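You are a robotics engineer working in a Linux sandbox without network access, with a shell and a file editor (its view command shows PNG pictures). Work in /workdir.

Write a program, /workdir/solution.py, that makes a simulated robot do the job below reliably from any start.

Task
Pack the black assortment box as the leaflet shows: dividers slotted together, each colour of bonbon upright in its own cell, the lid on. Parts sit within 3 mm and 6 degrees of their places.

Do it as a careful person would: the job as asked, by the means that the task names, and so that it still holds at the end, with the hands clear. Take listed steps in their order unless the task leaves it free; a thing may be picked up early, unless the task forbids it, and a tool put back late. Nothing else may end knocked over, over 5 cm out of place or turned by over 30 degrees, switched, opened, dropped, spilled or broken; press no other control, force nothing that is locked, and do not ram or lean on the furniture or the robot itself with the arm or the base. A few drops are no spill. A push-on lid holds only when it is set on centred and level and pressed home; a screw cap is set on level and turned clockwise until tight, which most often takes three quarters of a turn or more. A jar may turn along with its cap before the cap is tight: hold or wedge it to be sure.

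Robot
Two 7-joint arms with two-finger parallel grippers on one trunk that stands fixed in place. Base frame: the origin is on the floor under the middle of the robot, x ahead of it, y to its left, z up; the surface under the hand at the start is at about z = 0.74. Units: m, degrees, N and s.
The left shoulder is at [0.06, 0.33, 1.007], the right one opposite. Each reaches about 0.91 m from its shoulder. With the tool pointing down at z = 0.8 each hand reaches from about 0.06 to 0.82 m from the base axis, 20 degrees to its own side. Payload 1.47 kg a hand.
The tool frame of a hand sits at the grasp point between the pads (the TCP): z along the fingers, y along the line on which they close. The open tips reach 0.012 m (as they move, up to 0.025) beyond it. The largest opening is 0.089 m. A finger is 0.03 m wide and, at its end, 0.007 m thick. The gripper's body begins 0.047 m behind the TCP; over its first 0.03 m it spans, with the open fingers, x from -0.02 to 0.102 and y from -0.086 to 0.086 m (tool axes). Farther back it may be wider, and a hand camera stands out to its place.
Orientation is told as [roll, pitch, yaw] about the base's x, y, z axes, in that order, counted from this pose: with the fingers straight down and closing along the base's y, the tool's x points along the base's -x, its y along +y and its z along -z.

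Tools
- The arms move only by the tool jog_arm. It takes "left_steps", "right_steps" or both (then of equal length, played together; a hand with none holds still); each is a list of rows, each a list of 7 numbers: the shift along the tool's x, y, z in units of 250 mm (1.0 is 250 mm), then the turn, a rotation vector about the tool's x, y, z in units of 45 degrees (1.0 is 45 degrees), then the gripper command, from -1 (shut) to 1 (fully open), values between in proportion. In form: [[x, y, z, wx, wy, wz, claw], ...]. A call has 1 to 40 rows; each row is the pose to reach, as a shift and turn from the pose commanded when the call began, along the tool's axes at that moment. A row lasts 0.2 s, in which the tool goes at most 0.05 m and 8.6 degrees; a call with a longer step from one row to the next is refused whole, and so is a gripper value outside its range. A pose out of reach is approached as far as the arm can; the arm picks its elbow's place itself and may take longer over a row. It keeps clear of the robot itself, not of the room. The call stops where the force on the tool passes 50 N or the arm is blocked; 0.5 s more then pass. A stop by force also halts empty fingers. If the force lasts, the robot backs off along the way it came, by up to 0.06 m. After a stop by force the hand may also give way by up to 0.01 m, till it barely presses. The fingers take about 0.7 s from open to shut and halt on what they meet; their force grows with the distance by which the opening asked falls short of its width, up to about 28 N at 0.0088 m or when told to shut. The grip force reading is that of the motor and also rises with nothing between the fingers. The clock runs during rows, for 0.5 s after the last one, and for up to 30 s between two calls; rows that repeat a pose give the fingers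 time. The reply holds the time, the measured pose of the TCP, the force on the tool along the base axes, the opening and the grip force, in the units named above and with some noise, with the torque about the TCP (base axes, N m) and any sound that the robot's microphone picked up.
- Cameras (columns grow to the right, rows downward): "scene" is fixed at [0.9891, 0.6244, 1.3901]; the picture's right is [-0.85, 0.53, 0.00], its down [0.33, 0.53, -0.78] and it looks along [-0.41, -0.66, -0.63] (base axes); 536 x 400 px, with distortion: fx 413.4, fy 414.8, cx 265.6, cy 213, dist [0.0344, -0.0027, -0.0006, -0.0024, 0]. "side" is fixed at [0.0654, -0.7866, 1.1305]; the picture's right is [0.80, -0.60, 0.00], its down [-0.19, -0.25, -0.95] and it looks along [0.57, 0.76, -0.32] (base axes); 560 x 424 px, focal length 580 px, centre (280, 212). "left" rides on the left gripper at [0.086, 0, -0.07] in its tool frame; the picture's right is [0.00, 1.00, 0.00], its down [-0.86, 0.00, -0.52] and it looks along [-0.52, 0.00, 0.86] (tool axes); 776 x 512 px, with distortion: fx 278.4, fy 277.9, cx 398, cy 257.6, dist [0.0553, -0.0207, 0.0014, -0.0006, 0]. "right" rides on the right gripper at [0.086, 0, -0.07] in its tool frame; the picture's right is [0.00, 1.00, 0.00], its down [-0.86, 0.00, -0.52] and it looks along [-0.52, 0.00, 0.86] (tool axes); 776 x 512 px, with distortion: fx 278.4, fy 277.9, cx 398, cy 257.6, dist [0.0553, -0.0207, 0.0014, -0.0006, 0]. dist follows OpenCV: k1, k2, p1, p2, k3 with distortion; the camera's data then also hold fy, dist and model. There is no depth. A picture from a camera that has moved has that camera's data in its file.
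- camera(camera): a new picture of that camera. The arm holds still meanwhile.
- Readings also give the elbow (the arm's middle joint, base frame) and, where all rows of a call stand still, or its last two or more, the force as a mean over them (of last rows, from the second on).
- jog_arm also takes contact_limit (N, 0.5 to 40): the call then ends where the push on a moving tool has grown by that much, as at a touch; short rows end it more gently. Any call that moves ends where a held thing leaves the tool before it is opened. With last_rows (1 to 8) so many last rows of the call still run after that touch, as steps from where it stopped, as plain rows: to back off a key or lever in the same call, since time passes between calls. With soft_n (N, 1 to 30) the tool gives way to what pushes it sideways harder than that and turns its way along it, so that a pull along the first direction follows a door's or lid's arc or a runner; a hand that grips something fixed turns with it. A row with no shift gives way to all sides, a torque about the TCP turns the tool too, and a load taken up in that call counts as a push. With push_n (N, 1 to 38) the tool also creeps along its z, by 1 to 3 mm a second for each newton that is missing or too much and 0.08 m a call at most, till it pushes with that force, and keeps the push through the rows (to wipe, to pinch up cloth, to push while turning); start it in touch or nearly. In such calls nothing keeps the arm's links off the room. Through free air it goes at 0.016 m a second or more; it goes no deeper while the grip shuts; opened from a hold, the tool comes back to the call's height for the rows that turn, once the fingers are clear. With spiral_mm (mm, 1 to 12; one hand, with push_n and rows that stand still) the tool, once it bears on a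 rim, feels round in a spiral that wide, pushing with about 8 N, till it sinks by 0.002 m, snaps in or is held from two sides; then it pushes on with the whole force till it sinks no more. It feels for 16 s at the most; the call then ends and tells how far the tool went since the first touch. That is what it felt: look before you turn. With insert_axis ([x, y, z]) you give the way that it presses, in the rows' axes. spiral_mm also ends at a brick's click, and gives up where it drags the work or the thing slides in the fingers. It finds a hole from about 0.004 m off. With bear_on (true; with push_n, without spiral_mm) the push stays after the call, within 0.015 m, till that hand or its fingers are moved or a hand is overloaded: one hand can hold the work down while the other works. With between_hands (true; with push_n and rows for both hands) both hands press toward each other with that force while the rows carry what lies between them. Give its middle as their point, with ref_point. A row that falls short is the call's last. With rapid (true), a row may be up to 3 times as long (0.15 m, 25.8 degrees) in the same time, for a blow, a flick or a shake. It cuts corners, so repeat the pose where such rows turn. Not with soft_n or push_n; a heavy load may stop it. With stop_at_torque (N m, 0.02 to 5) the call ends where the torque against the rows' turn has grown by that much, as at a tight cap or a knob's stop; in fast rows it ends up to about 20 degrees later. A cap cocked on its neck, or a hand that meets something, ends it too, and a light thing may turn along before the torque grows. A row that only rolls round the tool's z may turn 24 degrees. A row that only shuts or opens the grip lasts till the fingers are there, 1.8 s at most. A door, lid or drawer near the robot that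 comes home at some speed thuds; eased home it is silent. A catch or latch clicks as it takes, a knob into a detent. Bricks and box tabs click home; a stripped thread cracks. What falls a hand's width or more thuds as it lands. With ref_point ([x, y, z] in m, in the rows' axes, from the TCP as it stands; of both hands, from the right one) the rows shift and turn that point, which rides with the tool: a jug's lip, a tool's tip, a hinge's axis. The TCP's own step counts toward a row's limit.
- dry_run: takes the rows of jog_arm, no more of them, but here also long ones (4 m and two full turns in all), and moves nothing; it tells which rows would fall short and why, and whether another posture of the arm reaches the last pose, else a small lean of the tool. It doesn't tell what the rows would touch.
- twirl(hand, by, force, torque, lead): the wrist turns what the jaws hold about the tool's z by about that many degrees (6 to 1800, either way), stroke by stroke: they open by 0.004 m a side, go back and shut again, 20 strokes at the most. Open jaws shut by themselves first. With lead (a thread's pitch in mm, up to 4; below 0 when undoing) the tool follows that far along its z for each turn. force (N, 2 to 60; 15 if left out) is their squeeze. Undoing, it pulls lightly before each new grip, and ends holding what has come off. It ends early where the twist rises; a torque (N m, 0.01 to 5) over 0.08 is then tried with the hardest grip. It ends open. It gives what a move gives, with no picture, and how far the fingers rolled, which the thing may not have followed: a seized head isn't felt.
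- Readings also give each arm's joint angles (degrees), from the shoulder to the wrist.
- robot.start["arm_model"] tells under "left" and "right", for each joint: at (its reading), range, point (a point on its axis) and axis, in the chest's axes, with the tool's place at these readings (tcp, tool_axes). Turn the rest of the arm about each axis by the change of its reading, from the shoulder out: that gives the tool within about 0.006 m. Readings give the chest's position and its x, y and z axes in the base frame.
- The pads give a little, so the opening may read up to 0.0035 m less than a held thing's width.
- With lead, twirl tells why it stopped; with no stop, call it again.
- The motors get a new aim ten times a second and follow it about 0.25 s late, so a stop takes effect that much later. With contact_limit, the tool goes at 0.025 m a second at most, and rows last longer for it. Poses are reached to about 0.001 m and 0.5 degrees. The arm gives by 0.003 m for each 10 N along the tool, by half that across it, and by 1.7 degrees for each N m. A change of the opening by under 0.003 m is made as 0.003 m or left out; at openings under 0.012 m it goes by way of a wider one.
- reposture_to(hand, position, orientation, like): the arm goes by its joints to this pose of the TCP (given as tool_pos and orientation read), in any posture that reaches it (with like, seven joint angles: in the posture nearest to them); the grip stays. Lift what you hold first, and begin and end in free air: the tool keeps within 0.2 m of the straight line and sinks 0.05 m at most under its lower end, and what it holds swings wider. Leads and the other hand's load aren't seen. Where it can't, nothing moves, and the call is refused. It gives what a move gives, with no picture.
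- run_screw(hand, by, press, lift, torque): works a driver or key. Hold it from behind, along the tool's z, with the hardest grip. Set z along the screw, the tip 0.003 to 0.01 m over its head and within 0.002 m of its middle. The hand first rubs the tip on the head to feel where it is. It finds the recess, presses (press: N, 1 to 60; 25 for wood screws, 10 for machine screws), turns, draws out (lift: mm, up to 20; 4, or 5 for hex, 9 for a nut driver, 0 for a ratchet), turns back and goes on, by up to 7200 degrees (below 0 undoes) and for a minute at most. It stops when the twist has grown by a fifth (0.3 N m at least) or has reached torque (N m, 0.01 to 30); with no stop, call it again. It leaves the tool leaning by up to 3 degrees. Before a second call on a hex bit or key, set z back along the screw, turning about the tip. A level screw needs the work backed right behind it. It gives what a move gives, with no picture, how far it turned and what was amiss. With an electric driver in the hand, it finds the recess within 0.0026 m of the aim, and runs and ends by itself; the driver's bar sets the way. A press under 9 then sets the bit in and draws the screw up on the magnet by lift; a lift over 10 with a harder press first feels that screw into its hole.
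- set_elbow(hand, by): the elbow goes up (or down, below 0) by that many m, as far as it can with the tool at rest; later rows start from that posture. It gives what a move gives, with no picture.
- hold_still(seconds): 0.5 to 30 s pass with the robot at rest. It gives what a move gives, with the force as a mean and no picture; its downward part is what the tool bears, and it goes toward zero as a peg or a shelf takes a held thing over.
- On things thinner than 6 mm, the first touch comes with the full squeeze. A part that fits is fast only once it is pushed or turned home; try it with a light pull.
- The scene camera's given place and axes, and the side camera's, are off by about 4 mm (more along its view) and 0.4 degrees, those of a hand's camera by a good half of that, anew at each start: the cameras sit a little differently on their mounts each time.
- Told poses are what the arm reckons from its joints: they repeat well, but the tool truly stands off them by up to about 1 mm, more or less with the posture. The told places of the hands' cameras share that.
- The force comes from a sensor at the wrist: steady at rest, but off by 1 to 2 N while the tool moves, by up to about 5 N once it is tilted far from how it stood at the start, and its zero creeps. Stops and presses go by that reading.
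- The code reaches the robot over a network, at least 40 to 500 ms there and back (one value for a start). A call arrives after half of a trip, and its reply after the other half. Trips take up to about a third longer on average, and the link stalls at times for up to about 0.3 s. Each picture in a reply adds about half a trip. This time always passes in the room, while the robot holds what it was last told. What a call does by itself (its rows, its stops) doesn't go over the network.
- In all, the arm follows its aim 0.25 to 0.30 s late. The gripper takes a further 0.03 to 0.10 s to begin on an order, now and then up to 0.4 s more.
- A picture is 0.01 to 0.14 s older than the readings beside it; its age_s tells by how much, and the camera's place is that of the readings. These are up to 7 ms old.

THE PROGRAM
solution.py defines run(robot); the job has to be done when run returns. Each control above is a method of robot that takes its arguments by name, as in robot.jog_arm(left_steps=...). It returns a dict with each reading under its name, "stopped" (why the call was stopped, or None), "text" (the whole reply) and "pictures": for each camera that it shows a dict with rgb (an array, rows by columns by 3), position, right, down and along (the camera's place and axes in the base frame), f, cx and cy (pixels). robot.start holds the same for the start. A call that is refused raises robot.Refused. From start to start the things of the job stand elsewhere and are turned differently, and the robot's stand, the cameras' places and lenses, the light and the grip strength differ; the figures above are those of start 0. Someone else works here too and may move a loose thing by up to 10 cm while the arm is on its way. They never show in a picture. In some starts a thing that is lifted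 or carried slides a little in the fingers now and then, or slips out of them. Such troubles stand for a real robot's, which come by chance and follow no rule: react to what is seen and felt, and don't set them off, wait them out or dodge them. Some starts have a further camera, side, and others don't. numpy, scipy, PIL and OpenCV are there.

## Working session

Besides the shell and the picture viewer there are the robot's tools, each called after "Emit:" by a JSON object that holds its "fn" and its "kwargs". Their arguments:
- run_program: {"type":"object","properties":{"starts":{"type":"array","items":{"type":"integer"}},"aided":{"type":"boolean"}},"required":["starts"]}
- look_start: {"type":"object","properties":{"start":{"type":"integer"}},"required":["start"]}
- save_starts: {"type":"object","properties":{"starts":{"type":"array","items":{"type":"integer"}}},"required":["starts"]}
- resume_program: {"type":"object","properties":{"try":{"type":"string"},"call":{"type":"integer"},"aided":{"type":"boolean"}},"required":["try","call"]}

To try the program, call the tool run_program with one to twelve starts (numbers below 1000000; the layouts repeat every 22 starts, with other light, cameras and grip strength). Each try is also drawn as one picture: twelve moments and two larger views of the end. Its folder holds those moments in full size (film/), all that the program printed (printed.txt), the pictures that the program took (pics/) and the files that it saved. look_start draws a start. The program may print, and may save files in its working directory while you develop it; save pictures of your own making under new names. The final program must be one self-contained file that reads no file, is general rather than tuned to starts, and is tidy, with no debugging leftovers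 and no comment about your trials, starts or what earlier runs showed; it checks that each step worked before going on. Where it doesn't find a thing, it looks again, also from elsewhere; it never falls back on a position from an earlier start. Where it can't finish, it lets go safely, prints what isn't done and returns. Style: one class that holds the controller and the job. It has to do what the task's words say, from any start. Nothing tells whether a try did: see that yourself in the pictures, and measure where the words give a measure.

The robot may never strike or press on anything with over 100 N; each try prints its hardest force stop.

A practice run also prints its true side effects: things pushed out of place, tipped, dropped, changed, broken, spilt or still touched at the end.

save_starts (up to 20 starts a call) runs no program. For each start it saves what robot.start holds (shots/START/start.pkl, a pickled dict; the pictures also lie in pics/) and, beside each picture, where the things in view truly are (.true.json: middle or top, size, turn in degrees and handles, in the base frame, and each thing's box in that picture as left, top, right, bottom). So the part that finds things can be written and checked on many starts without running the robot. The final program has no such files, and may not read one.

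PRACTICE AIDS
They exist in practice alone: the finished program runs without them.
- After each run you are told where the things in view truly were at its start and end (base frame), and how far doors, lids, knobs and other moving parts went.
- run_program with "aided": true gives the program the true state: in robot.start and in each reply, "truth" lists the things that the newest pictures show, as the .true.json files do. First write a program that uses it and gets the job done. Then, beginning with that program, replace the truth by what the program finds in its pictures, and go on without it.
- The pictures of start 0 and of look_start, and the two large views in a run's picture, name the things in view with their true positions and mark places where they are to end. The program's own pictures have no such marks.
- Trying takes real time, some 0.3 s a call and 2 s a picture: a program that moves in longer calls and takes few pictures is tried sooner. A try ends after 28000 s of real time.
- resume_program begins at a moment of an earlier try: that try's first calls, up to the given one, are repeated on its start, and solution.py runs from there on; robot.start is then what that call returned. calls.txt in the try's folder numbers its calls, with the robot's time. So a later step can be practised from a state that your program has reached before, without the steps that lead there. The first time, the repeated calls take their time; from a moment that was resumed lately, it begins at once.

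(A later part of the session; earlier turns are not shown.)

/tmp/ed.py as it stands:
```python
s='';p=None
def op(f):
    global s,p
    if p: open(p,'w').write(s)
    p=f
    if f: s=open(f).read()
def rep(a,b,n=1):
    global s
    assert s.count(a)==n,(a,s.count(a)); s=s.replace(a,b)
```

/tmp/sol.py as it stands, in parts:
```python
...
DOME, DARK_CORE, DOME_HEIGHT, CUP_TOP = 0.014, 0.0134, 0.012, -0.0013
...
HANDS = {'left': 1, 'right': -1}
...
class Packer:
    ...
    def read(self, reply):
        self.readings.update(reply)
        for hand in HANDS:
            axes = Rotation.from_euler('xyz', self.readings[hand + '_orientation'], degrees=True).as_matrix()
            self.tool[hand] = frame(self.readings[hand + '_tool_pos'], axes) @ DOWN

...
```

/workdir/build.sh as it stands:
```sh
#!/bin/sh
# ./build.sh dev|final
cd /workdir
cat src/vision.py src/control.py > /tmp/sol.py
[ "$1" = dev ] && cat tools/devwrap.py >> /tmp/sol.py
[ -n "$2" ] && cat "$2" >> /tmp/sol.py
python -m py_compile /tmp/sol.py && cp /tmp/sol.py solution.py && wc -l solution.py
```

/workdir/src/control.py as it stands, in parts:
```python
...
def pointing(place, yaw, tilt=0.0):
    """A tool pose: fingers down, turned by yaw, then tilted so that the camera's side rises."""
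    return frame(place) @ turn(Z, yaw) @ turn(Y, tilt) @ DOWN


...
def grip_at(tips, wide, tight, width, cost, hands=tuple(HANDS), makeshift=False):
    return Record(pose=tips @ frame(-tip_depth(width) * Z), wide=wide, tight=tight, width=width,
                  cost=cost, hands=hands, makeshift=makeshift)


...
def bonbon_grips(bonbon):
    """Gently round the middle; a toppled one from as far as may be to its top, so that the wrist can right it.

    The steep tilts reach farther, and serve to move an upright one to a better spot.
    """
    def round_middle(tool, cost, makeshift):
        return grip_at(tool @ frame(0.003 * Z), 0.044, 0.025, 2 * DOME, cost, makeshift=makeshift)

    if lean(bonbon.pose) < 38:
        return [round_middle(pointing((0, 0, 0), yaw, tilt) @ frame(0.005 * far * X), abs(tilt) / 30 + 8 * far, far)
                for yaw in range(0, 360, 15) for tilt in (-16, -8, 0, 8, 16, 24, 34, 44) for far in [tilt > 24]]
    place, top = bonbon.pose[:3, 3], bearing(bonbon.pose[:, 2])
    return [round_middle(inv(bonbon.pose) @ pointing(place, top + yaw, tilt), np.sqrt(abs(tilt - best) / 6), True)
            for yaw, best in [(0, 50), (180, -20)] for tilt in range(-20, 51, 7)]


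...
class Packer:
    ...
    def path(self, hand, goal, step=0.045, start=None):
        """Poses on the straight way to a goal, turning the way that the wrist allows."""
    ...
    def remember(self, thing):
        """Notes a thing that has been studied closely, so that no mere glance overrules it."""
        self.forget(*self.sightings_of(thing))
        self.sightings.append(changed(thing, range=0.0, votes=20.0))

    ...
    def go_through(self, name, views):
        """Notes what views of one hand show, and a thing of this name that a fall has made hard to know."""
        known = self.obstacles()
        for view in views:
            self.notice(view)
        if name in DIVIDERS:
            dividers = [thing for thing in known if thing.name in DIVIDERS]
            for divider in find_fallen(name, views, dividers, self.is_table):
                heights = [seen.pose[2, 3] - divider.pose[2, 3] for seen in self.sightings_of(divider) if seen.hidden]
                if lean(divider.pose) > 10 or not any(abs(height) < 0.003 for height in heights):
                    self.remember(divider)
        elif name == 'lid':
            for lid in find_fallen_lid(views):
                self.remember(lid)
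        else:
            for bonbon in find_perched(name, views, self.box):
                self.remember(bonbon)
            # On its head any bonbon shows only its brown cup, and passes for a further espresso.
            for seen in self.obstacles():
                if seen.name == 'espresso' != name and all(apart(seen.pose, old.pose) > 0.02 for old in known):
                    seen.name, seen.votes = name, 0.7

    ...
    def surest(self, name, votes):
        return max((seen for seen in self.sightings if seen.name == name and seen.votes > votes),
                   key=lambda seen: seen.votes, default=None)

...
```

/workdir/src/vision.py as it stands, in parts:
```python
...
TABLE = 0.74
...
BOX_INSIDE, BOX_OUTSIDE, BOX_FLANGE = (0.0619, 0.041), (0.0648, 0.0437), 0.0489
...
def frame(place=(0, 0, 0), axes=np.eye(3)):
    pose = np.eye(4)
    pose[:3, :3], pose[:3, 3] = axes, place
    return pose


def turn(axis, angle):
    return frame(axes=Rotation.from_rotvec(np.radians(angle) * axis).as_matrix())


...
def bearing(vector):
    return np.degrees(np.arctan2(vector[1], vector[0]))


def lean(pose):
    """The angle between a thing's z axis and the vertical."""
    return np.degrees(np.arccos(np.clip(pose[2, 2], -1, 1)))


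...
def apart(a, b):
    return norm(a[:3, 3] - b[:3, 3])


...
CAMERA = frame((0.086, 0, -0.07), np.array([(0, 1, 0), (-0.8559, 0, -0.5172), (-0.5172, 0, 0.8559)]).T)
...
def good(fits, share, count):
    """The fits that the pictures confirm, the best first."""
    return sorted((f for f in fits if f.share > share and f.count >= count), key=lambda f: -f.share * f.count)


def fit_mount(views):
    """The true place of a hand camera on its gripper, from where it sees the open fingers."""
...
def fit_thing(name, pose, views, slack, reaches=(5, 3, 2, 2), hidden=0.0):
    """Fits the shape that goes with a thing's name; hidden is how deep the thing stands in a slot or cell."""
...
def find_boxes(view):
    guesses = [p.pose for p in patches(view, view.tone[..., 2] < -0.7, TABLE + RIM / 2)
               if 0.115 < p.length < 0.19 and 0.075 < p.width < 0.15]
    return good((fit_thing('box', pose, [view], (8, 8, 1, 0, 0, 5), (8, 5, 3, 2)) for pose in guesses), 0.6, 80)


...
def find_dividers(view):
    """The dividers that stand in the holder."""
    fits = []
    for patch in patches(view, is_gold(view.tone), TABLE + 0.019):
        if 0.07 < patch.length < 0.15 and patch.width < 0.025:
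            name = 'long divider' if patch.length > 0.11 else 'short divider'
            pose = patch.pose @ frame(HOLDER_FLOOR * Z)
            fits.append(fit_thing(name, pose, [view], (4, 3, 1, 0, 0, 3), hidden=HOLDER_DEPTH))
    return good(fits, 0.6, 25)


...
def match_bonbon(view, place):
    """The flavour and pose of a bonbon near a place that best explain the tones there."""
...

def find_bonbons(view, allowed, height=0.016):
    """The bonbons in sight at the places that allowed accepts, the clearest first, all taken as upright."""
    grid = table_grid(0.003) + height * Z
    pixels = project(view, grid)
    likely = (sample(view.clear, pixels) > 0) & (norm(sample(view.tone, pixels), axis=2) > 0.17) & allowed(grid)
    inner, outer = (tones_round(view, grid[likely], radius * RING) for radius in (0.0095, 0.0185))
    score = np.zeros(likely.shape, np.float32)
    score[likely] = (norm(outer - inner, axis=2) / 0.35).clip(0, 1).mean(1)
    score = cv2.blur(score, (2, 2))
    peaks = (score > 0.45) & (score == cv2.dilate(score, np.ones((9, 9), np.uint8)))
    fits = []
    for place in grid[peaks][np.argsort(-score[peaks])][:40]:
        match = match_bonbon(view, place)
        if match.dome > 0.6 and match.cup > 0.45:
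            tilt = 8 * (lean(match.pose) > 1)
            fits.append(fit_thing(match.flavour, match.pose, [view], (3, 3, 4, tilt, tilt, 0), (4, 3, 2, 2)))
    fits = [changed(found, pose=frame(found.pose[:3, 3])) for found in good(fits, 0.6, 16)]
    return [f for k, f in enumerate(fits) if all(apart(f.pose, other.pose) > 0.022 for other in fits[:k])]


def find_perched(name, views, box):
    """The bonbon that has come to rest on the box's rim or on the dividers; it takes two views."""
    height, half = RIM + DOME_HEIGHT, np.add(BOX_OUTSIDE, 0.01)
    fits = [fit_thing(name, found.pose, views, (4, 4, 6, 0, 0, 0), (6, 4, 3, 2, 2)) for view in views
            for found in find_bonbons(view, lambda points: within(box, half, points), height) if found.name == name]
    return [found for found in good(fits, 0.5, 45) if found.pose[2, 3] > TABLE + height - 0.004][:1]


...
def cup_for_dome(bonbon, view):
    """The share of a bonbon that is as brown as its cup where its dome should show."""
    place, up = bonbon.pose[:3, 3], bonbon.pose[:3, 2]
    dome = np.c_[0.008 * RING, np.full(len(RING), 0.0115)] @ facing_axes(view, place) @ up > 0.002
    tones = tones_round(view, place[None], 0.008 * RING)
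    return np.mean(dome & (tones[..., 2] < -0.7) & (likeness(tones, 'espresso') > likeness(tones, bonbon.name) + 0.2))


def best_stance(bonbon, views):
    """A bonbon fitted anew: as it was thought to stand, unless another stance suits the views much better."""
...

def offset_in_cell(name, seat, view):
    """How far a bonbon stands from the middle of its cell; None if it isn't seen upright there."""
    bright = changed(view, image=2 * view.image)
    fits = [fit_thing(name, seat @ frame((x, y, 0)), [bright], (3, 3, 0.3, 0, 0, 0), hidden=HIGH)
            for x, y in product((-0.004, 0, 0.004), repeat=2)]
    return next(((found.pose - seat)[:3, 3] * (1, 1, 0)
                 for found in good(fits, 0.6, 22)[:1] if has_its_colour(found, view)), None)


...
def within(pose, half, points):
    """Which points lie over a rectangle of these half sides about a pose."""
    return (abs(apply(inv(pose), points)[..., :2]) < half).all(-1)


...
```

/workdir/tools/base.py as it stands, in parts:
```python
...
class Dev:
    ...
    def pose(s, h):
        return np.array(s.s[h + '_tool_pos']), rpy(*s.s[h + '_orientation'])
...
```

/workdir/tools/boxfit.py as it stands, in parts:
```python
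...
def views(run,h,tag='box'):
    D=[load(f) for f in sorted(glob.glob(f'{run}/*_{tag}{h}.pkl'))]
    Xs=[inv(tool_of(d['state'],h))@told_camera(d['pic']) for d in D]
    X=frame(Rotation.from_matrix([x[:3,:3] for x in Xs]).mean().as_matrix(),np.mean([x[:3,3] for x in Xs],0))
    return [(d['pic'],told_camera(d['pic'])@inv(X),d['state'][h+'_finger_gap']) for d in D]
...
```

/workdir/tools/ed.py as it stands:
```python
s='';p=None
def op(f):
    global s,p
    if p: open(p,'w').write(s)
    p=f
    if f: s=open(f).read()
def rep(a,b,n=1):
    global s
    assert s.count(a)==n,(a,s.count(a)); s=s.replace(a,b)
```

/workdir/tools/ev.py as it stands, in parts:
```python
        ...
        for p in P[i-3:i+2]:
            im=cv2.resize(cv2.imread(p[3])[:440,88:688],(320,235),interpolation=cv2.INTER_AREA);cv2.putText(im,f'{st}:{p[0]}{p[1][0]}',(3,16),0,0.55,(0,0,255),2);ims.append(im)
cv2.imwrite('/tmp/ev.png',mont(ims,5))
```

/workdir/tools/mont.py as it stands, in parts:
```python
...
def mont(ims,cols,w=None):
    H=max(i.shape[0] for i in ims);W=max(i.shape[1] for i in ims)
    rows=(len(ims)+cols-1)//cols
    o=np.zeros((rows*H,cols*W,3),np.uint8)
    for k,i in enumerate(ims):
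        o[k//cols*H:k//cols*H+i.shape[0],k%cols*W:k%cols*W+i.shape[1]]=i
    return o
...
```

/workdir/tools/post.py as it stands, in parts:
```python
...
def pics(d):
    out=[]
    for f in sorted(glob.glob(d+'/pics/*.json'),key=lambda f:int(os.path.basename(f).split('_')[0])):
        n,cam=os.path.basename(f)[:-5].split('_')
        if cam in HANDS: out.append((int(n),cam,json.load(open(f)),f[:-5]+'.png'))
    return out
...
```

View /tmp/ev.png

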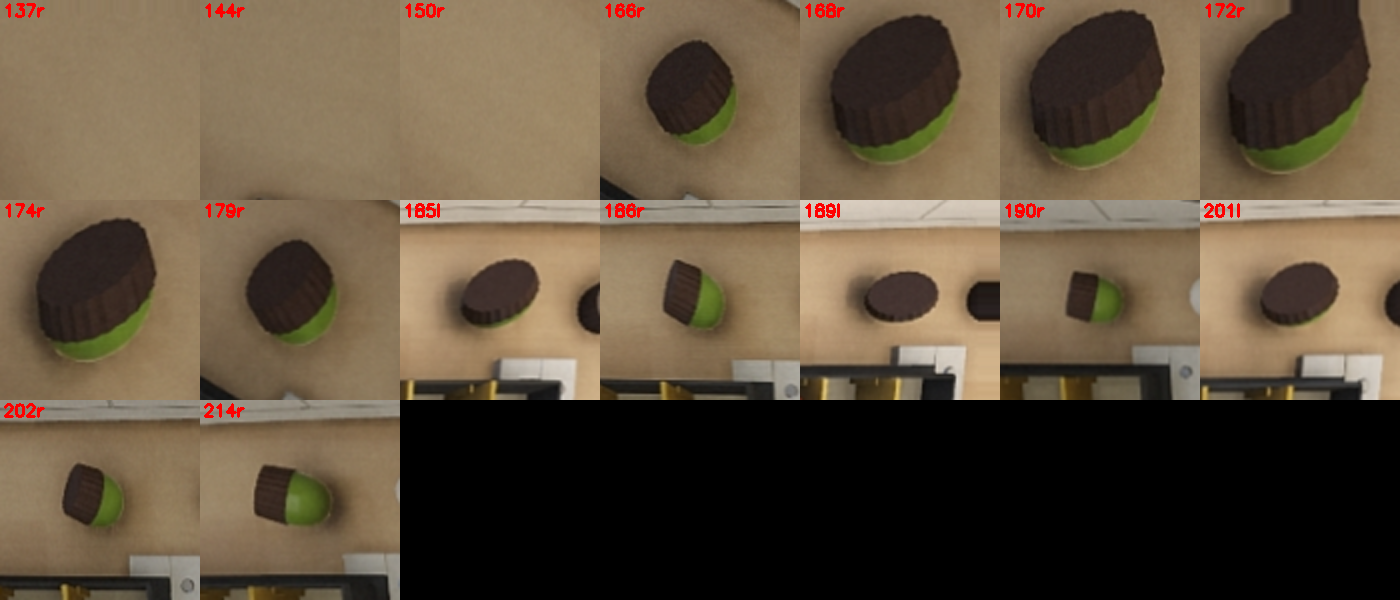

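```bash
cd /workdir && python3 - <<'E'
exec(open('tools/ed.py').read())
op('src/vision.py')
rep('''def find_bonbons(view, allowed, height=0.016):
    """The bonbons in sight at the places that allowed accepts, the clearest first, all taken as upright."""
''','''def guess_bonbons(view, allowed, height=0.016):
    """A match for each round spot that has a bonbon's tones, at the places that allowed accepts."""
''')
rep('''    fits = []
    for place in grid[peaks][np.argsort(-score[peaks])][:40]:
        match = match_bonbon(view, place)
        if match.dome > 0.6 and match.cup > 0.45:
            tilt = 8 * (lean(match.pose) > 1)
            fits.append(fit_thing(match.flavour, match.pose, [view], (3, 3, 4, tilt, tilt, 0), (4, 3, 2, 2)))
''','''    matches = [match_bonbon(view, place) for place in grid[peaks][np.argsort(-score[peaks])][:40]]
    return [match for match in matches if match.dome > 0.6 and match.cup > 0.45]


def find_bonbons(view, allowed, height=0.016):
    """The bonbons in sight at the places that allowed accepts, the clearest first, all taken as upright."""
    fits = [fit_thing(match.flavour, match.pose, [view], (3, 3, 4, tilt, tilt, 0), (4, 3, 2, 2))
            for match in guess_bonbons(view, allowed, height) for tilt in [8 * (lean(match.pose) > 1)]]
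''')
op(None)
E
cat > /tmp/r56b.py <<'E'
exec(open('/workdir/tools/post.py').read().split("if __name__")[0])
import time
P=pics('/workdir/runs/056_start169')
Q=pics('/workdir/runs/054_start169')
mount={h:fit_mount([view(p,CAMERA) for p in Q[:8] if p[1]==h]) for h in HANDS}
for g in [(163,166),(176,179),(182,185,189),(183,186,190),(194,198,201),(195,199,202),(207,211,214)]:
    vs=[view(p,mount[p[1]],0.044) for p in P if p[0] in g]
    print(g,[np.round(v.camera[:3,3],2) for v in vs])
    for v in vs:
        for m in guess_bonbons(v,lambda q:(q[...,0]<0.8)):
            if m.flavour in('lime','espresso'):
                t=time.time()
                b=best_stance(Record(name='lime',pose=m.pose,hidden=0.0),vs)
                print('   ',m.flavour,m.pose[:3,3].round(3),'->',b.pose[:3,3].round(3),round(lean(b.pose)),round(bearing(b.pose[:,2])),round(b.share,2),b.count,'brown',[round(cup_for_dome(b,w),2) for w in vs],'%.1fs'%(time.time()-t))
E
python3 /tmp/r56b.py
```

```text
(163, 166) [array([ 0.63, -0.15,  0.97]), array([ 0.71, -0.08,  0.97])]
    espresso [ 0.535 -0.039  0.757] -> [ 0.532 -0.036  0.75 ] 135 143 0.65 51 brown [np.float64(0.0), np.float64(0.0)] 0.4s
    espresso [ 0.537 -0.037  0.758] -> [ 0.532 -0.036  0.75 ] 136 143 0.66 53 brown [np.float64(0.0), np.float64(0.0)] 0.5s
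    espresso [ 0.743 -0.069  0.756] -> [ 0.741 -0.075  0.756] 134 -104 0.96 53 brown [np.float64(0.0), np.float64(0.0)] 0.4s
    espresso [ 0.743 -0.069  0.756] -> [ 0.741 -0.075  0.756] 134 -104 0.95 52 brown [np.float64(0.0), np.float64(0.0)] 0.4s
(176, 179) [array([ 0.64, -0.15,  0.97]), array([ 0.71, -0.08,  0.97])]
    espresso [ 0.535 -0.039  0.758] -> [ 0.531 -0.035  0.75 ] 132 142 0.65 55 brown [np.float64(0.0), np.float64(0.0)] 0.7s
    espresso [ 0.743 -0.069  0.755] -> [ 0.741 -0.075  0.756] 134 -103 0.96 53 brown [np.float64(0.0), np.float64(0.0)] 0.4s
    espresso [ 0.744 -0.069  0.756] -> [ 0.741 -0.075  0.756] 134 -103 0.96 53 brown [np.float64(0.0), np.float64(0.0)] 0.4s
    espresso [ 0.537 -0.039  0.757] -> [ 0.533 -0.037  0.753] 99 171 0.59 66 brown [np.float64(0.0), np.float64(0.0)] 0.4s
(182, 185, 189) [array([0.58, 0.26, 1.05]), array([0.59, 0.24, 1.08]), array([0.7 , 0.33, 1.11])]
    espresso [ 0.535 -0.032  0.758] -> [ 0.534 -0.036  0.754] 96 -103 0.74 123 brown [np.float64(0.0), np.float64(0.0), np.float64(0.0)] 0.6s
    espresso [0.268 0.318 0.757] -> [0.27  0.319 0.755] 44 -179 0.55 26 brown [np.float64(0.0), np.float64(0.0), np.float64(0.0)] 0.5s
    espresso [0.268 0.299 0.757] -> [0.269 0.291 0.755] 36 179 0.65 37 brown [np.float64(0.0), np.float64(0.0), np.float64(0.0)] 0.5s
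    espresso [0.271 0.038 0.763] -> [0.27  0.036 0.765] 89 -124 0.18 10 brown [np.float64(0.0), np.float64(0.0), np.float64(0.0)] 0.5s
    espresso [ 0.745 -0.071  0.758] -> [ 0.742 -0.072  0.756] 138 -99 0.89 76 brown [np.float64(0.0), np.float64(0.0), np.float64(0.0)] 0.6s
    espresso [ 0.535 -0.032  0.758] -> [ 0.534 -0.036  0.754] 82 -103 0.78 136 brown [np.float64(0.0), np.float64(0.0), np.float64(0.0)] 0.7s
    espresso [0.473 0.083 0.755] -> [0.477 0.078 0.756] 88 -163 0.14 25 brown [np.float64(0.0), np.float64(0.0), np.float64(0.0)] 0.6s
    espresso [ 0.536 -0.031  0.759] -> [ 0.534 -0.036  0.754] 79 -103 0.76 132 brown [np.float64(0.0), np.float64(0.0), np.float64(0.0)] 0.6s
    espresso [ 0.744 -0.072  0.759] -> [ 0.742 -0.072  0.756] 139 -95 0.88 73 brown [np.float64(0.0), np.float64(0.0), np.float64(0.0)] 0.6s
(183, 186, 190) [array([ 0.58, -0.26,  1.05]), array([ 0.59, -0.24,  1.08]), array([ 0.69, -0.33,  1.11])]
    espresso [ 0.535 -0.038  0.757] -> [ 0.534 -0.037  0.753] 123 109 0.74 102 brown [np.float64(0.0), np.float64(0.0), np.float64(0.0)] 0.6s
    espresso [ 0.266 -0.053  0.755] -> [ 0.268 -0.047  0.756] 44 -180 0.44 25 brown [np.float64(0.0), np.float64(0.0), np.float64(0.0)] 0.5s
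    espresso [0.263 0.002 0.753] -> [0.264 0.002 0.751] 45 180 0.45 26 brown [np.float64(0.17), np.float64(0.0), np.float64(0.0)] 0.6s
    espresso [0.263 0.017 0.753] -> [0.263 0.017 0.751] 43 180 0.44 26 brown [np.float64(0.17), np.float64(0.0), np.float64(0.0)] 0.5s
    espresso [ 0.535 -0.038  0.757] -> [ 0.534 -0.037  0.753] 124 109 0.74 102 brown [np.float64(0.0), np.float64(0.0), np.float64(0.0)] 0.6s
    espresso [ 0.536 -0.039  0.757] -> [ 0.534 -0.037  0.753] 124 109 0.74 101 brown [np.float64(0.0), np.float64(0.0), np.float64(0.0)] 0.6s
(194, 198, 201) [array([0.49, 0.16, 1.03]), array([0.58, 0.14, 1.04]), array([0.65, 0.2 , 1.07])]
    espresso [ 0.534 -0.033  0.759] -> [ 0.534 -0.038  0.752] 133 -89 0.66 86 brown [np.float64(0.0), np.float64(0.0), np.float64(0.0)] 0.6s
    espresso [0.3   0.318 0.76 ] -> [0.305 0.316 0.756] 150 128 0.48 19 brown [np.float64(0.0), np.float64(0.0), np.float64(0.0)] 0.5s
    espresso [0.301 0.    0.761] -> [0.304 0.006 0.756] 145 -135 0.47 17 brown [np.float64(0.0), np.float64(0.0), np.float64(0.0)] 0.5s
    espresso [0.26  0.35  0.751] -> [0.263 0.351 0.748] 87 -125 0.29 17 brown [np.float64(0.25), np.float64(0.0), np.float64(0.0)] 0.5s
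    espresso [0.259 0.35  0.754] -> [0.257 0.353 0.758] 86 -124 0.26 15 brown [np.float64(0.17), np.float64(0.0), np.float64(0.0)] 0.5s
    espresso [ 0.274 -0.023  0.749] -> [ 0.274 -0.023  0.751] 83 -54 0.37 21 brown [np.float64(0.42), np.float64(0.0), np.float64(0.0)] 0.5s
    espresso [ 0.535 -0.034  0.758] -> [ 0.534 -0.038  0.752] 134 -89 0.65 85 brown [np.float64(0.0), np.float64(0.0), np.float64(0.0)] 0.7s
    espresso [ 0.441 -0.002  0.758] -> [ 0.441 -0.007  0.76 ] 84 -113 0.14 20 brown [np.float64(0.0), np.float64(0.0), np.float64(0.0)] 0.7s
    espresso [ 0.745 -0.071  0.758] -> [ 0.745 -0.07   0.758] 139 -31 0.83 53 brown [np.float64(0.0), np.float64(0.0), np.float64(0.0)] 0.6s
    espresso [ 0.537 -0.032  0.758] -> [ 0.534 -0.038  0.752] 134 -89 0.66 87 brown [np.float64(0.0), np.float64(0.0), np.float64(0.0)] 0.6s
(195, 199, 202) [array([ 0.49, -0.16,  1.03]), array([ 0.57, -0.14,  1.05]), array([ 0.65, -0.2 ,  1.07])]
    espresso [ 0.532 -0.038  0.756] -> [ 0.534 -0.034  0.748] 142 89 0.75 98 brown [np.float64(0.0), np.float64(0.0), np.float64(0.0)] 0.6s
    espresso [ 0.254 -0.103  0.762] -> [ 0.262 -0.109  0.76 ] 0 116 0.31 11 brown [np.float64(0.0), np.float64(0.08), np.float64(0.0)] 0.6s
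    espresso [ 0.257 -0.103  0.762] -> [ 0.264 -0.11   0.756] 146 172 0.53 16 brown [np.float64(0.0), np.float64(0.0), np.float64(0.0)] 0.6s
    espresso [0.262 0.056 0.756] -> [0.265 0.059 0.757] 127 102 0.43 20 brown [np.float64(0.0), np.float64(0.0), np.float64(0.0)] 0.6s
    espresso [ 0.535 -0.038  0.757] -> [ 0.532 -0.034  0.748] 135 116 0.73 86 brown [np.float64(0.0), np.float64(0.0), np.float64(0.0)] 0.6s
    espresso [ 0.535 -0.037  0.756] -> [ 0.534 -0.034  0.748] 141 89 0.73 97 brown [np.float64(0.0), np.float64(0.0), np.float64(0.0)] 0.6s
    espresso [ 0.536 -0.038  0.757] -> [ 0.534 -0.034  0.748] 142 90 0.75 100 brown [np.float64(0.0), np.float64(0.0), np.float64(0.0)] 0.6s
(207, 211, 214) [array([ 0.49, -0.42,  1.03]), array([ 0.57, -0.45,  1.05]), array([ 0.66, -0.42,  1.07])]
    espresso [ 0.263 -0.163  0.756] -> [ 0.265 -0.163  0.755] 90 43 0.39 23 brown [np.float64(0.0), np.float64(0.0), np.float64(0.0)] 0.6s
    espresso [ 0.536 -0.043  0.756] -> [ 0.536 -0.042  0.756] 70 114 0.68 56 brown [np.float64(0.0), np.float64(0.0), np.float64(0.0)] 0.6s
    lime [ 0.743 -0.077  0.751] -> [ 0.743 -0.074  0.755] 132 -105 0.93 66 brown [np.float64(0.0), np.float64(0.0), np.float64(0.0)] 0.6s
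    lime [ 0.742 -0.075  0.749] -> [ 0.743 -0.074  0.754] 132 -105 0.9 64 brown [np.float64(0.0), np.float64(0.0), np.float64(0.0)] 0.6s
```

```bash
cd /workdir && grep -h "!! DROP" runs/*/log.txt | wc -l; grep "!! DROP" runs/*/log.txt | awk '{print}' | grep -v ", 0.0)\]\|, 0)\]" | cut -c1-170 | head -60; sed -n 1,80p tools/devwrap.py
```

```text
28
runs/031_start17/log.txt:!! DROP cherry [5 33] [('[-6 15 21]', 84)]
runs/033_start17/log.txt:!! DROP cherry [5 33] [('[3 13 20]', 98)]
runs/033_start17/log.txt:!! DROP lime [-33 -10] [('[-47 -27 20]', 117)]
runs/033_start17/log.txt:!! DROP coconut [-41 22] [('[-30 9 39]', 39)]
runs/033_start17/log.txt:!! DROP apricot [35 -7] [('[39 -22 20]', 90)]
runs/037_start44/log.txt:!! DROP [-35 18] [('[-37 10 45]', 102.0, 12)]
runs/037_start44/log.txt:!! DROP [-67 4] [('[-71 -2 41]', 95.0, 14)]
runs/037_start44/log.txt:!! DROP [-24 3] [('[-33 -12 48]', 100.0, 12)]
runs/037_start44/log.txt:!! DROP [-85 49] [('[-81 54 40]', 101.0, 17)]
runs/038_start44/log.txt:!! DROP [-86 -15] [('[-85 -24 40]', -64.0, 12)]
runs/038_start44/log.txt:!! DROP [-10 -6] [('[-11 0 42]', -91.0, 10)]
runs/039_start51/log.txt:!! DROP cherry [5 33] [('[-3 14 20]', 96)]
runs/039_start51/log.txt:!! DROP lime [-33 -10] [('[-41 -21 20]', 84)]
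runs/039_start51/log.txt:!! DROP lemon [-11 -2] [('[-1 -27 20]', 131)]
runs/039_start51/log.txt:!! DROP apricot [35 -7] [('[45 -20 21]', 84)]
runs/040_start52/log.txt:!! DROP cherry [-26 33] [('[-36 24 20]', 92)]
runs/040_start52/log.txt:!! DROP lemon [40 32] [('[39 15 20]', 84)]
runs/040_start52/log.txt:!! DROP coconut [-26 31] [('[-14 35 39]', 30)]
runs/040_start52/log.txt:!! DROP espresso [-37 27] [('[-10 136 14]', 98)]
runs/041_start54/log.txt:!! DROP cherry [28 19] [('[39 26 20]', 117)]

# ---- development logging ----
import pickle as _pk, traceback as _tb, copy as _cp, glob as _gl
_log = open('log.txt', 'w'); _S = Record(n=0, views=[], packer=None, cur=[], states={})
def L(*a): print(*a, file=_log, flush=True)
def _r(v, k=1, n=1): return '[' + ' '.join(f'{x * k:.{n}f}' for x in np.ravel(v)) + ']'
def _rv(T): return Rotation.from_matrix(T[:3, :3]).as_rotvec(degrees=True)
_SKIP = ('<module>', 'run', 'pack', 'put', 'w', 'jog', '_jog', '_look', '<genexpr>', '_plan', '_fit', 'glide', 'move', 'traced', 'fetch', '<listcomp>')
def _who(): return '/'.join(f.name for f in _tb.extract_stack()[:-2] if f.name not in _SKIP and 'solution' in f.filename)
def _truth(name, p):
    c = [t for t in _S.cur if name.split()[0] in t['name']]
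    if not c: return ''
    t = min(c, key=lambda t: norm(np.array(t['centre']) - p))
    return f"TRUE {_r(t['centre'], 1e3, 0)} y{t['yaw']:.0f} t{t['tilt']}"
class _Robot:
    def __init__(s, r): s.r = r; s.start = r.start; s.Refused = r.Refused
    def __getattr__(s, k):
        def w(**kw):
            try: o = getattr(s.r, k)(**kw)
            except s.Refused as e: L('!! REFUSED', k, e); raise
            _S.n += 1; _S.last = o
            if k == 'camera': _S.cur = o.get('truth') or []
            if k == 'reposture_to': L(f"{_S.n} !! REPOSTURE {kw['hand']} {o[kw['hand'] + '_joint angles']} {o['stopped']}")
            return o
        return w
_jog0, _look0, _plan0, _fit0, _run0 = Packer.jog, Packer.look, Packer.plan, fit_thing, run
def _jog(s, paths, **o):
    r = _jog0(s, paths, **o); R = s.readings
    for h, p in paths.items():
        e = s.tool[h][:3, 3] - p[-1][:3, 3]
        note = [l[:170] for l in R['text'].split('\n') if not l.startswith(('left_', 'right_', 't:', 'chest', 'left joints', 'right joints'))]
        if any('left the tool' in l or 'reach' in l or 'blocked' in l or 'heard' in l or 'sound' in l for l in note): note.insert(0, '!!')
        L(f"{_S.n} t{R['t']:.0f} {_who()} {h[0]} {_r(s.tool[h][:3, 3], 1e3)} e{_r(e, 1e3)}{norm(_rv(s.tool[h] @ inv(p[-1]))):.1f} F{_r(R[h + '_wrist_force'])} g{R[h + '_finger_gap'] * 1e3:.1f}/{R[h + '_grasp_force']} q{_r(np.array(R[h + '_joint angles'])[[0, 2, 6]], 1, 0)}", *note)
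    return r
def _look(s, h):
    v = _look0(s, h); p = _S.last['pictures'][h]
    _S.views.append(dict(n=_S.n, hand=h, who=_who(), pic={k: x for k, x in p.items() if k != 'rgb'}, tool=v.tool, mount=s.mount[h], gap=v.gap, truth=_S.cur, box=s.box))
    _S.packer = s; L(f'{_S.n} LOOK {_who()} {h[0]}')
    if h in s.loads:
        ld = s.loads[h]; P = s.tool[h] @ ld.held; c = apply(P, {'lid': 0.026}.get(ld.name, 0.011 if ld.name in DIVIDERS else 0.001) * Z)
        T = [t for t in _S.cur if ld.name.split()[0] in t['name']]
        if T: t = min(T, key=lambda t: norm(t['centre'] - c)); L(f"   HELD {ld.name} true-thought(tool) {_r((t['centre'] - c) @ s.tool[h][:3, :3], 1e3)} tilt {t['tilt']} vs {lean(P):.0f}")
    return v
def _plan(s, thing, *a, **k):
    p = _plan0(s, thing, *a, **k); t = thing.pose @ p.grip.pose
    L(f'   PLAN {thing.name} {_r(thing.pose[:3, 3], 1e3, 0)} lean {lean(thing.pose):.0f} {p.hand} yaw {wrap(bearing(t[:, 1]) - 90):.0f} tilt {np.degrees(np.arcsin(t[2, 0])):.0f} cost {p.cost:.2f} crowd {s.crowding(thing, p.grip):.2f} room {s.room(t):.3f} twist {posture(p.hand, t).twist:.0f} spare {posture(p.hand, t).spare:.3f}')
    return p
def _line(f, pose, w):
    d = inv(pose) @ f.pose
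    L(f'   FIT {w} {f.name} {_r(f.pose[:3, 3], 1e3)} y{bearing(f.pose[:, 0]):.1f} l{lean(f.pose):.1f} d{_r(f.pose[:3, 3] - pose[:3, 3], 1e3)}{_r(_rv(d))} {f.share:.2f}/{f.count}', _truth(f.name, f.pose[:3, 3]) if f.pose[2, 3] > .5 else '')
def _fit(name, pose, views, *a, **k):
    f = _fit0(name, pose, views, *a, **k); w = _who()
    if 'find_' not in w and 'best_stance' not in w and '_in_cell' not in w: _line(f, pose, w.replace('/refine', '').split('/')[-1])
    return f
Packer.jog, Packer.look, Packer.plan, fit_thing = _jog, _look, _plan, _fit
_bs0, _ff0 = best_stance, find_fallen
def best_stance(b, v): f = _bs0(b, v); _line(f, b.pose, 'stance'); return f
_oc0 = offset_in_cell
def offset_in_cell(n, seat, v):
    o = _oc0(n, seat, v)
    L('   !! CELL none' if o is None else '   CELL ' + _r(o[:2], 1e3), n, _r(seat[:2, 3], 1e3), _truth(n, seat[:3, 3]))
    return o
def find_fallen(*a):
    fs = _ff0(*a)
    for f in fs: _line(f, f.pose, 'fallen')
    return fs
def _trace(name):
    f = getattr(Packer, name)
    def traced(s, *a, **k):
        if name == 'put': _S.states[_S.n] = _cp.deepcopy({k: v for k, v in vars(s).items() if k not in ('robot', 'readings')}); L('== PUT', a[0], 'at call', _S.n)
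        elif name != 'take': L('   !!', name, *[x for x in a if isinstance(x, str)])
        r = f(s, *a, **k)
        if name == 'take' and not r: L('   !! take failed', a[0].name)
        return r
    setattr(Packer, name, traced)
for _n in ('put', 'take', 'search', 'nudge', 'hand_over', 'set_down', 'start_afresh', 'search_box', 'lift_out', 'draw_nearer'): _trace(_n)
def dump():
    s = _S.packer; _S.states[_S.n] = {k: v for k, v in vars(s).items() if k not in ('robot', 'readings')}
    _pk.dump(dict(views=_S.views, mount=s.mount, to_tall=s.to_tall, to_low=s.to_low, sightings=s.sightings, states=_S.states), open('views.pkl', 'wb'))
def run(robot):
```

```bash
cd /workdir && python3 - <<'E'
exec(open('tools/ed.py').read())
op('src/vision.py')
rep('''def offset_in_cell(name, seat, view):''','''def find_toppled(name, views, known, allowed):
    """The bonbon that lies anyhow, perhaps with its cup up, and isn't one of the known things; it takes two views."""
    poses = [match.pose for view in views for match in guess_bonbons(view, allowed)
             if match.flavour in (name, 'espresso') and all(apart(match.pose, thing.pose) > 0.02 for thing in known)]
    return good((best_stance(Record(name=name, pose=pose, hidden=0.0), views) for pose in poses), 0.8, 40)[:1]


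def offset_in_cell(name, seat, view):''')
op('src/control.py')
rep('''            for bonbon in find_perched(name, views, self.box):
                self.remember(bonbon)
''','''            toppled = [] if self.surest(name, 0.6) else find_toppled(name, views, known, self.is_open_table)
            for bonbon in find_perched(name, views, self.box) or toppled:
                self.remember(bonbon)
''')
op(None)
E
cat > /tmp/fp.py <<'E'
exec(open('/workdir/tools/post.py').read().split("if __name__")[0])
from multiprocessing import Pool
def one(d):
    out=[]
    P=pics(d)
    k=[i for i,p in enumerate(P) if i>=8 and abs(p[2]['position'][2]-0.97)<0.003 and p[2]['along'][2]<-0.85]
    if not k: return out
    mount={h:fit_mount([view(p,CAMERA) for p in P[:8] if p[1]==h]) for h in HANDS}
    box=good((b for p in P[:8] for b in find_boxes(view(p,mount[p[1]]))),0,0)
    box=frame((*box[0].pose[:2,3],TABLE))@turn(Z,bearing(box[0].pose[:,0])%180-180)
    for g in [[P[i],P[i+1]] for i in k[::2] if i+1<len(P)]:
        vs=[view(p,mount[p[1]],0.044) for p in g]
        al=lambda q:~within(box,BOX_OUTSIDE,q)&(q[...,0]<0.8)
        real=[b for v in vs for b in find_bonbons(v,al) if b.name=='espresso']
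        s=[]
        for v in vs:
            for m in guess_bonbons(v,al):
                if m.flavour=='espresso':
                    b=best_stance(Record(name='lime',pose=m.pose,hidden=0.0),vs)
                    if b.share>0.7: s.append('%s%s%s(l%d s%.2f n%d)'%('*' if b.share>0.8 and b.count>=40 else '','E' if any(apart(r.pose,m.pose)<0.02 for r in real) else '?',b.pose[:2,3].round(2),lean(b.pose),b.share,b.count))
        out.append(f'{os.path.basename(d)} {[p[0] for p in g]} '+' '.join(s))
    return out
if __name__=='__main__':
    ds=sorted(d for r in ('047','051','053','054') for d in glob.glob(f'/workdir/runs/{r}_*'))
    with Pool(2) as p:
        n=0
        for o in p.map(one,ds):
            for l in o:
                n+=1
                if not l.endswith('] '): print(l)
        print(n,'pairs')
E
time python3 /tmp/fp.py
```

```text
047_start133 [45, 47] E[ 0.64 -0.18](l93 s0.73 n40)
051_start141 [154, 157] E[ 0.72 -0.37](l139 s0.72 n64) E[ 0.72 -0.37](l139 s0.71 n63)
051_start142 [133, 135] E[ 0.45 -0.12](l0 s0.76 n76) E[ 0.45 -0.12](l0 s0.76 n76) E[ 0.45 -0.12](l0 s0.76 n76)
051_start144 [118, 121] E[ 0.73 -0.24](l155 s1.00 n28) E[ 0.73 -0.24](l156 s1.00 n28)
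051_start144 [183, 185] *E[ 0.73 -0.24](l173 s0.87 n40) *E[ 0.73 -0.24](l174 s0.94 n73) *E[ 0.73 -0.24](l175 s0.95 n71)
053_start147 [45, 47] E[ 0.53 -0.04](l146 s0.73 n37)
053_start147 [72, 74] E[ 0.53 -0.04](l177 s0.76 n72) E[ 0.53 -0.04](l178 s0.76 n72) ?[0.63 0.21](l73 s0.84 n16)
053_start147 [211, 213] *E[ 0.53 -0.04](l149 s0.88 n49) *E[ 0.53 -0.04](l148 s0.86 n50)
053_start149 [239, 241] *E[ 0.63 -0.07](l176 s0.86 n74) *E[ 0.63 -0.07](l176 s0.86 n74)
053_start154 [202, 205] *E[ 0.61 -0.35](l172 s0.83 n63) *E[ 0.61 -0.35](l172 s0.82 n62)
054_start155 [132, 134] E[ 0.65 -0.18](l0 s0.75 n41)
054_start157 [163, 165] E[ 0.58 -0.09](l107 s0.73 n37)
054_start164 [80, 82] E[ 0.46 -0.12](l97 s0.78 n38)
054_start165 [117, 119] E[ 0.69 -0.25](l121 s0.83 n38)
054_start166 [240, 242] E[ 0.73 -0.24](l176 s0.76 n69) E[ 0.73 -0.24](l176 s0.79 n72)
054_start169 [66, 69] E[ 0.53 -0.03](l80 s0.72 n80) E[ 0.53 -0.04](l86 s0.74 n75)
054_start169 [115, 117] E[ 0.53 -0.04](l148 s0.73 n52)
67 pairs
real	3m10.813s
user	5m44.639s
sys	0m2.634s
```

```bash
cd /workdir && ./build.sh final tools/x_rim.py
```

```text
1581 solution.py
```

Emit:
{"fn": "resume_program", "kwargs": {"try": "054_start169", "call": 90}}

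```text
start 169: the program crashed; ended at 739 s after 282 calls; force stops 0; side effects: none; picture: runs/057_start169/film.png
truly, at the start (base frame, m): long divider middle [0.685, 0.196, 0.755], turned -97.0 degrees; short divider middle [0.606, 0.206, 0.755], turned -97.0 degrees; short divider middle [0.645, 0.201, 0.755], turned -97.0 degrees; lemon bonbon middle [0.545, -0.326, 0.753], turned -24.0 degrees; espresso bonbon middle [0.534, -0.038, 0.753], turned 66.0 degrees; cherry bonbon middle [0.639, -0.184, 0.761], turned 98.0 degrees; apricot bonbon middle [0.537, 0.088, 0.753], turned -147.0 degrees; coconut bonbon middle [0.743, -0.147, 0.753], turned 119.0 degrees; lime bonbon middle [0.738, -0.242, 0.753], turned -64.0 degrees; clear gift lid middle [0.863, 0.163, 0.766], turned -101.0 degrees; rose bonbon middle [0.602, -0.258, 0.761], turned -90.0 degrees; divider holder middle [0.645, 0.201, 0.746], turned -97.0 degrees; marble slab middle [0.633, -0.285, 0.744], turned -90.0 degrees; blueberry bonbon middle [0.664, -0.312, 0.761], turned -90.0 degrees; assortment box middle [0.653, -0.04, 0.751], turned -90.0 degrees
truly, at the end (base frame, m): long divider middle [0.654, -0.041, 0.757], turned 90.0 degrees; short divider middle [0.655, -0.062, 0.757], turned -180.0 degrees; short divider middle [0.654, -0.02, 0.757], turned 0.0 degrees; lemon bonbon middle [0.675, -0.083, 0.759], turned -125.0 degrees; espresso bonbon middle [0.544, -0.034, 0.753], turned 67.0 degrees; cherry bonbon middle [0.675, 0.001, 0.759], turned 67.0 degrees; apricot bonbon middle [0.537, 0.088, 0.753], turned -147.0 degrees; coconut bonbon middle [0.441, -0.072, 0.754], turned 1.0 degrees; lime bonbon middle [0.675, -0.041, 0.759], turned -97.0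 degrees; clear gift lid middle [0.863, 0.163, 0.766], turned -101.0 degrees; assortment box middle [0.654, -0.041, 0.751], turned -90.0 degrees; rose bonbon middle [0.602, -0.258, 0.761], turned -90.0 degrees; marble slab middle [0.633, -0.285, 0.744], turned -90.0 degrees; blueberry bonbon middle [0.664, -0.312, 0.761], turned -90.0 degrees; divider holder middle [0.642, 0.202, 0.746], turned -97.0 degrees; leaflet middle [0.886, -0.184, 0.873], turned -88.0 degrees
known before None
after search [ 0.6176 -0.1015  0.7742]
cherry done 218.2
lime left at (0.0635, 0.0425) seen [0.202  0.0903 0.0149] 249.9
lime done 312.2
lemon left at (-0.0635, -0.0425) seen [-0.1337 -0.0569  0.0172] 344.2
lemon done 437.7
coconut left at (0.021, -0.0445) seen [ 0.0264 -0.1126  0.0184] 466.6
Traceback (most recent call last):
  File "solution.py", line 1576, in run
    if c or not s.centre(load.hand, name): s.put(name, home)
                                           ~~~~~^^^^^^^^^^^^
  File "solution.py", line 1513, in put
    load = self.fetch(name, [seat @ turn(Z, yaw) for yaw in yaws])
  File "solution.py", line 1198, in fetch
    raise RuntimeError(f'the {name} could not be gripped')
RuntimeError: the coconut could not be gripped
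```

```bash
cd /workdir && ./build.sh final >/dev/null; cat > /tmp/r57.py <<'E'
exec(open('/workdir/tools/post.py').read().split("if __name__")[0])
P=pics('/workdir/runs/057_start169')
print([p[0] for p in P])
ims=[]
for p in P[-48:]:
    im=cv2.resize(cv2.imread(p[3])[:400,138:638],(200,160),interpolation=cv2.INTER_AREA);cv2.putText(im,f'{p[0]}{p[1][0]}',(3,16),0,0.55,(0,0,255),2);ims.append(im)
cv2.imwrite('/tmp/ev.png',mont(ims,8))
E
python3 /tmp/r57.py
```

```text
[118, 119, 121, 122, 125, 126, 128, 129, 133, 135, 138, 140, 144, 151, 153, 156, 166, 168, 171, 173, 181, 183, 185, 187, 192, 197, 204, 206, 208, 219, 221, 224, 226, 232, 234, 239, 241, 250, 252, 255, 257, 262, 268, 270, 272, 281, 283, 285, 287, 292, 294, 298, 300, 302, 306, 309, 314, 316, 321, 325, 327, 332, 334, 340, 342, 347, 349, 354, 356, 360, 362, 368, 370, 375, 377, 383, 385, 387, 391, 393, 398, 400, 413, 415, 418, 420]
```

View /tmp/ev.png

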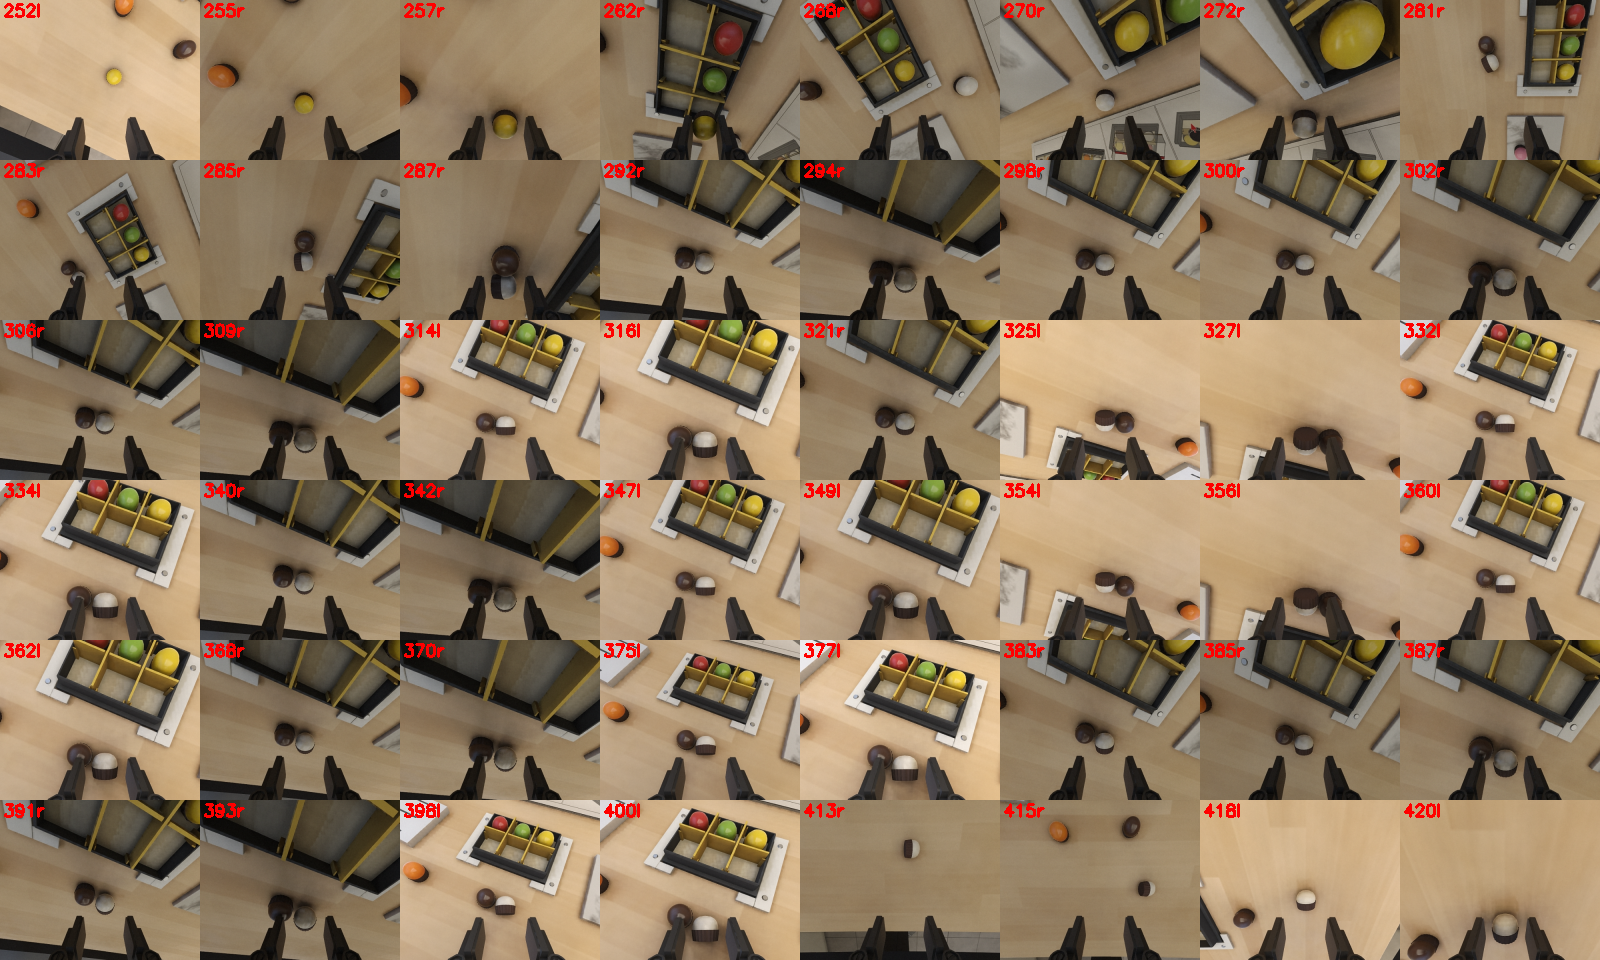

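```bash
cd /workdir && python3 - <<'E'
exec(open('tools/ed.py').read())
op('src/control.py')
rep('''    The steep tilts reach farther, and serve to move an upright one to a better spot.
    """
    def round_middle(tool, cost, makeshift):
        return grip_at(tool @ frame(0.003 * Z), 0.044, 0.025, 2 * DOME, cost, makeshift=makeshift)
''','''    Two grips serve only to move one to a better spot: the steep tilts, which reach farther, and the
    one from foot to top, for when something lies close beside it.
    """
    def round_middle(tool, cost, makeshift, width=2 * DOME):
        return grip_at(tool @ frame(0.003 * Z), 0.044, width - 0.003, width, cost, makeshift=makeshift)
''')
rep('''    return [round_middle(inv(bonbon.pose) @ pointing(place, top + yaw, tilt), np.sqrt(abs(tilt - best) / 6), True)
            for yaw, best in [(0, 50), (180, -20)] for tilt in range(-20, 51, 7)]
''','''    across = [round_middle(inv(bonbon.pose) @ pointing(place, top + yaw, tilt), np.sqrt(abs(tilt - best) / 6), True)
              for yaw, best in [(0, 50), (180, -20)] for tilt in range(-20, 51, 7)]
    along = [round_middle(inv(bonbon.pose) @ pointing(place, top + yaw, tilt), 5, True, DOME_HEIGHT + DOME)
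             for yaw in (90, 270) for tilt in (0, 12, 24)]
    return across + along
''')
op(None)
E
head -3 runs/057_start169/calls.txt; grep -n " 46[0-9]\.\| 45[5-9]\." runs/057_start169/calls.txt; grep -h "close_on/set_gap" runs/04[0-1]*/log.txt | cut -c1-150 | head -12
```

```text
1 5.4 s jog_arm
2 5.6 s camera
3 6.0 s camera
234:234 455.5 s jog_arm
235:235 457.9 s jog_arm
236:236 459.1 s jog_arm
237:237 460.6 s jog_arm
238:238 463.8 s jog_arm
239:239 464.0 s camera
240:240 466.6 s jog_arm
241:241 466.8 s camera
9 t103 take/close_on/set_gap r [681.6 -217.7 772.9] e[-0.1 -0.2 0.1]0.1 F[0.2 0.1 0.4] g27.6/6.4 q[9 1 -7]
75 t219 take/close_on/set_gap l [437.6 152.8 774.3] e[-0.3 0.1 0.7]0.1 F[-0.7 -0.5 0.5] g27.6/5.7 q[47 -28 51]
88 t245 take/close_on/set_gap l [430.1 242.8 774.3] e[-0.1 -0.2 0.3]0.1 F[-0.2 -0.3 1.0] g27.3/4.7 q[110 -101 -51]
103 t278 take/close_on/set_gap r [583.9 -290.8 774.2] e[0.3 -0.0 -0.1]0.1 F[0.4 0.1 0.5] g27.6/7.0 q[5 -1 94]
146 t358 take/close_on/set_gap l [384.5 52.6 773.9] e[0.2 0.4 -0.1]0.1 F[-0.3 -0.1 0.5] g27.6/6.8 q[23 17 -58]
158 t377 take/close_on/set_gap l [494.5 47.5 775.1] e[0.2 -0.0 0.1]0.1 F[-0.2 -0.1 0.6] g26.8/4.8 q[31 2 34]
255 t524 take/close_on/set_gap r [412.7 36.6 773.7] e[-0.4 0.4 -0.4]0.1 F[0.4 0.4 0.3] g27.6/5.6 q[68 -17 -78]
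273 t568 take/close_on/set_gap l [412.6 27.2 773.6] e[0.3 0.2 -0.1]0.1 F[-0.1 0.2 0.6] g27.3/6.4 q[20 20 65]
286 t588 take/close_on/set_gap l [614.3 240.2 773.7] e[0.3 -0.2 -0.3]0.1 F[-0.3 -0.2 0.3] g27.6/6.7 q[-16 28 -65]
310 t631 take/close_on/set_gap l [638.3 120.2 802.0] e[0.1 0.0 0.1]0.2 F[0.0 0.1 0.5] g27.6/7.0 q[53 -37 62]
329 t665 take/close_on/set_gap l [708.0 141.7 773.6] e[-0.2 0.2 -0.1]0.2 F[-0.3 0.0 0.5] g27.6/6.8 q[21 -8 -77]
349 t689 take/close_on/set_gap l [604.2 126.5 803.5] e[-0.1 0.1 -0.1]0.2 F[-0.3 -0.1 0.3] g27.3/5.1 q[39 -21 10]
```

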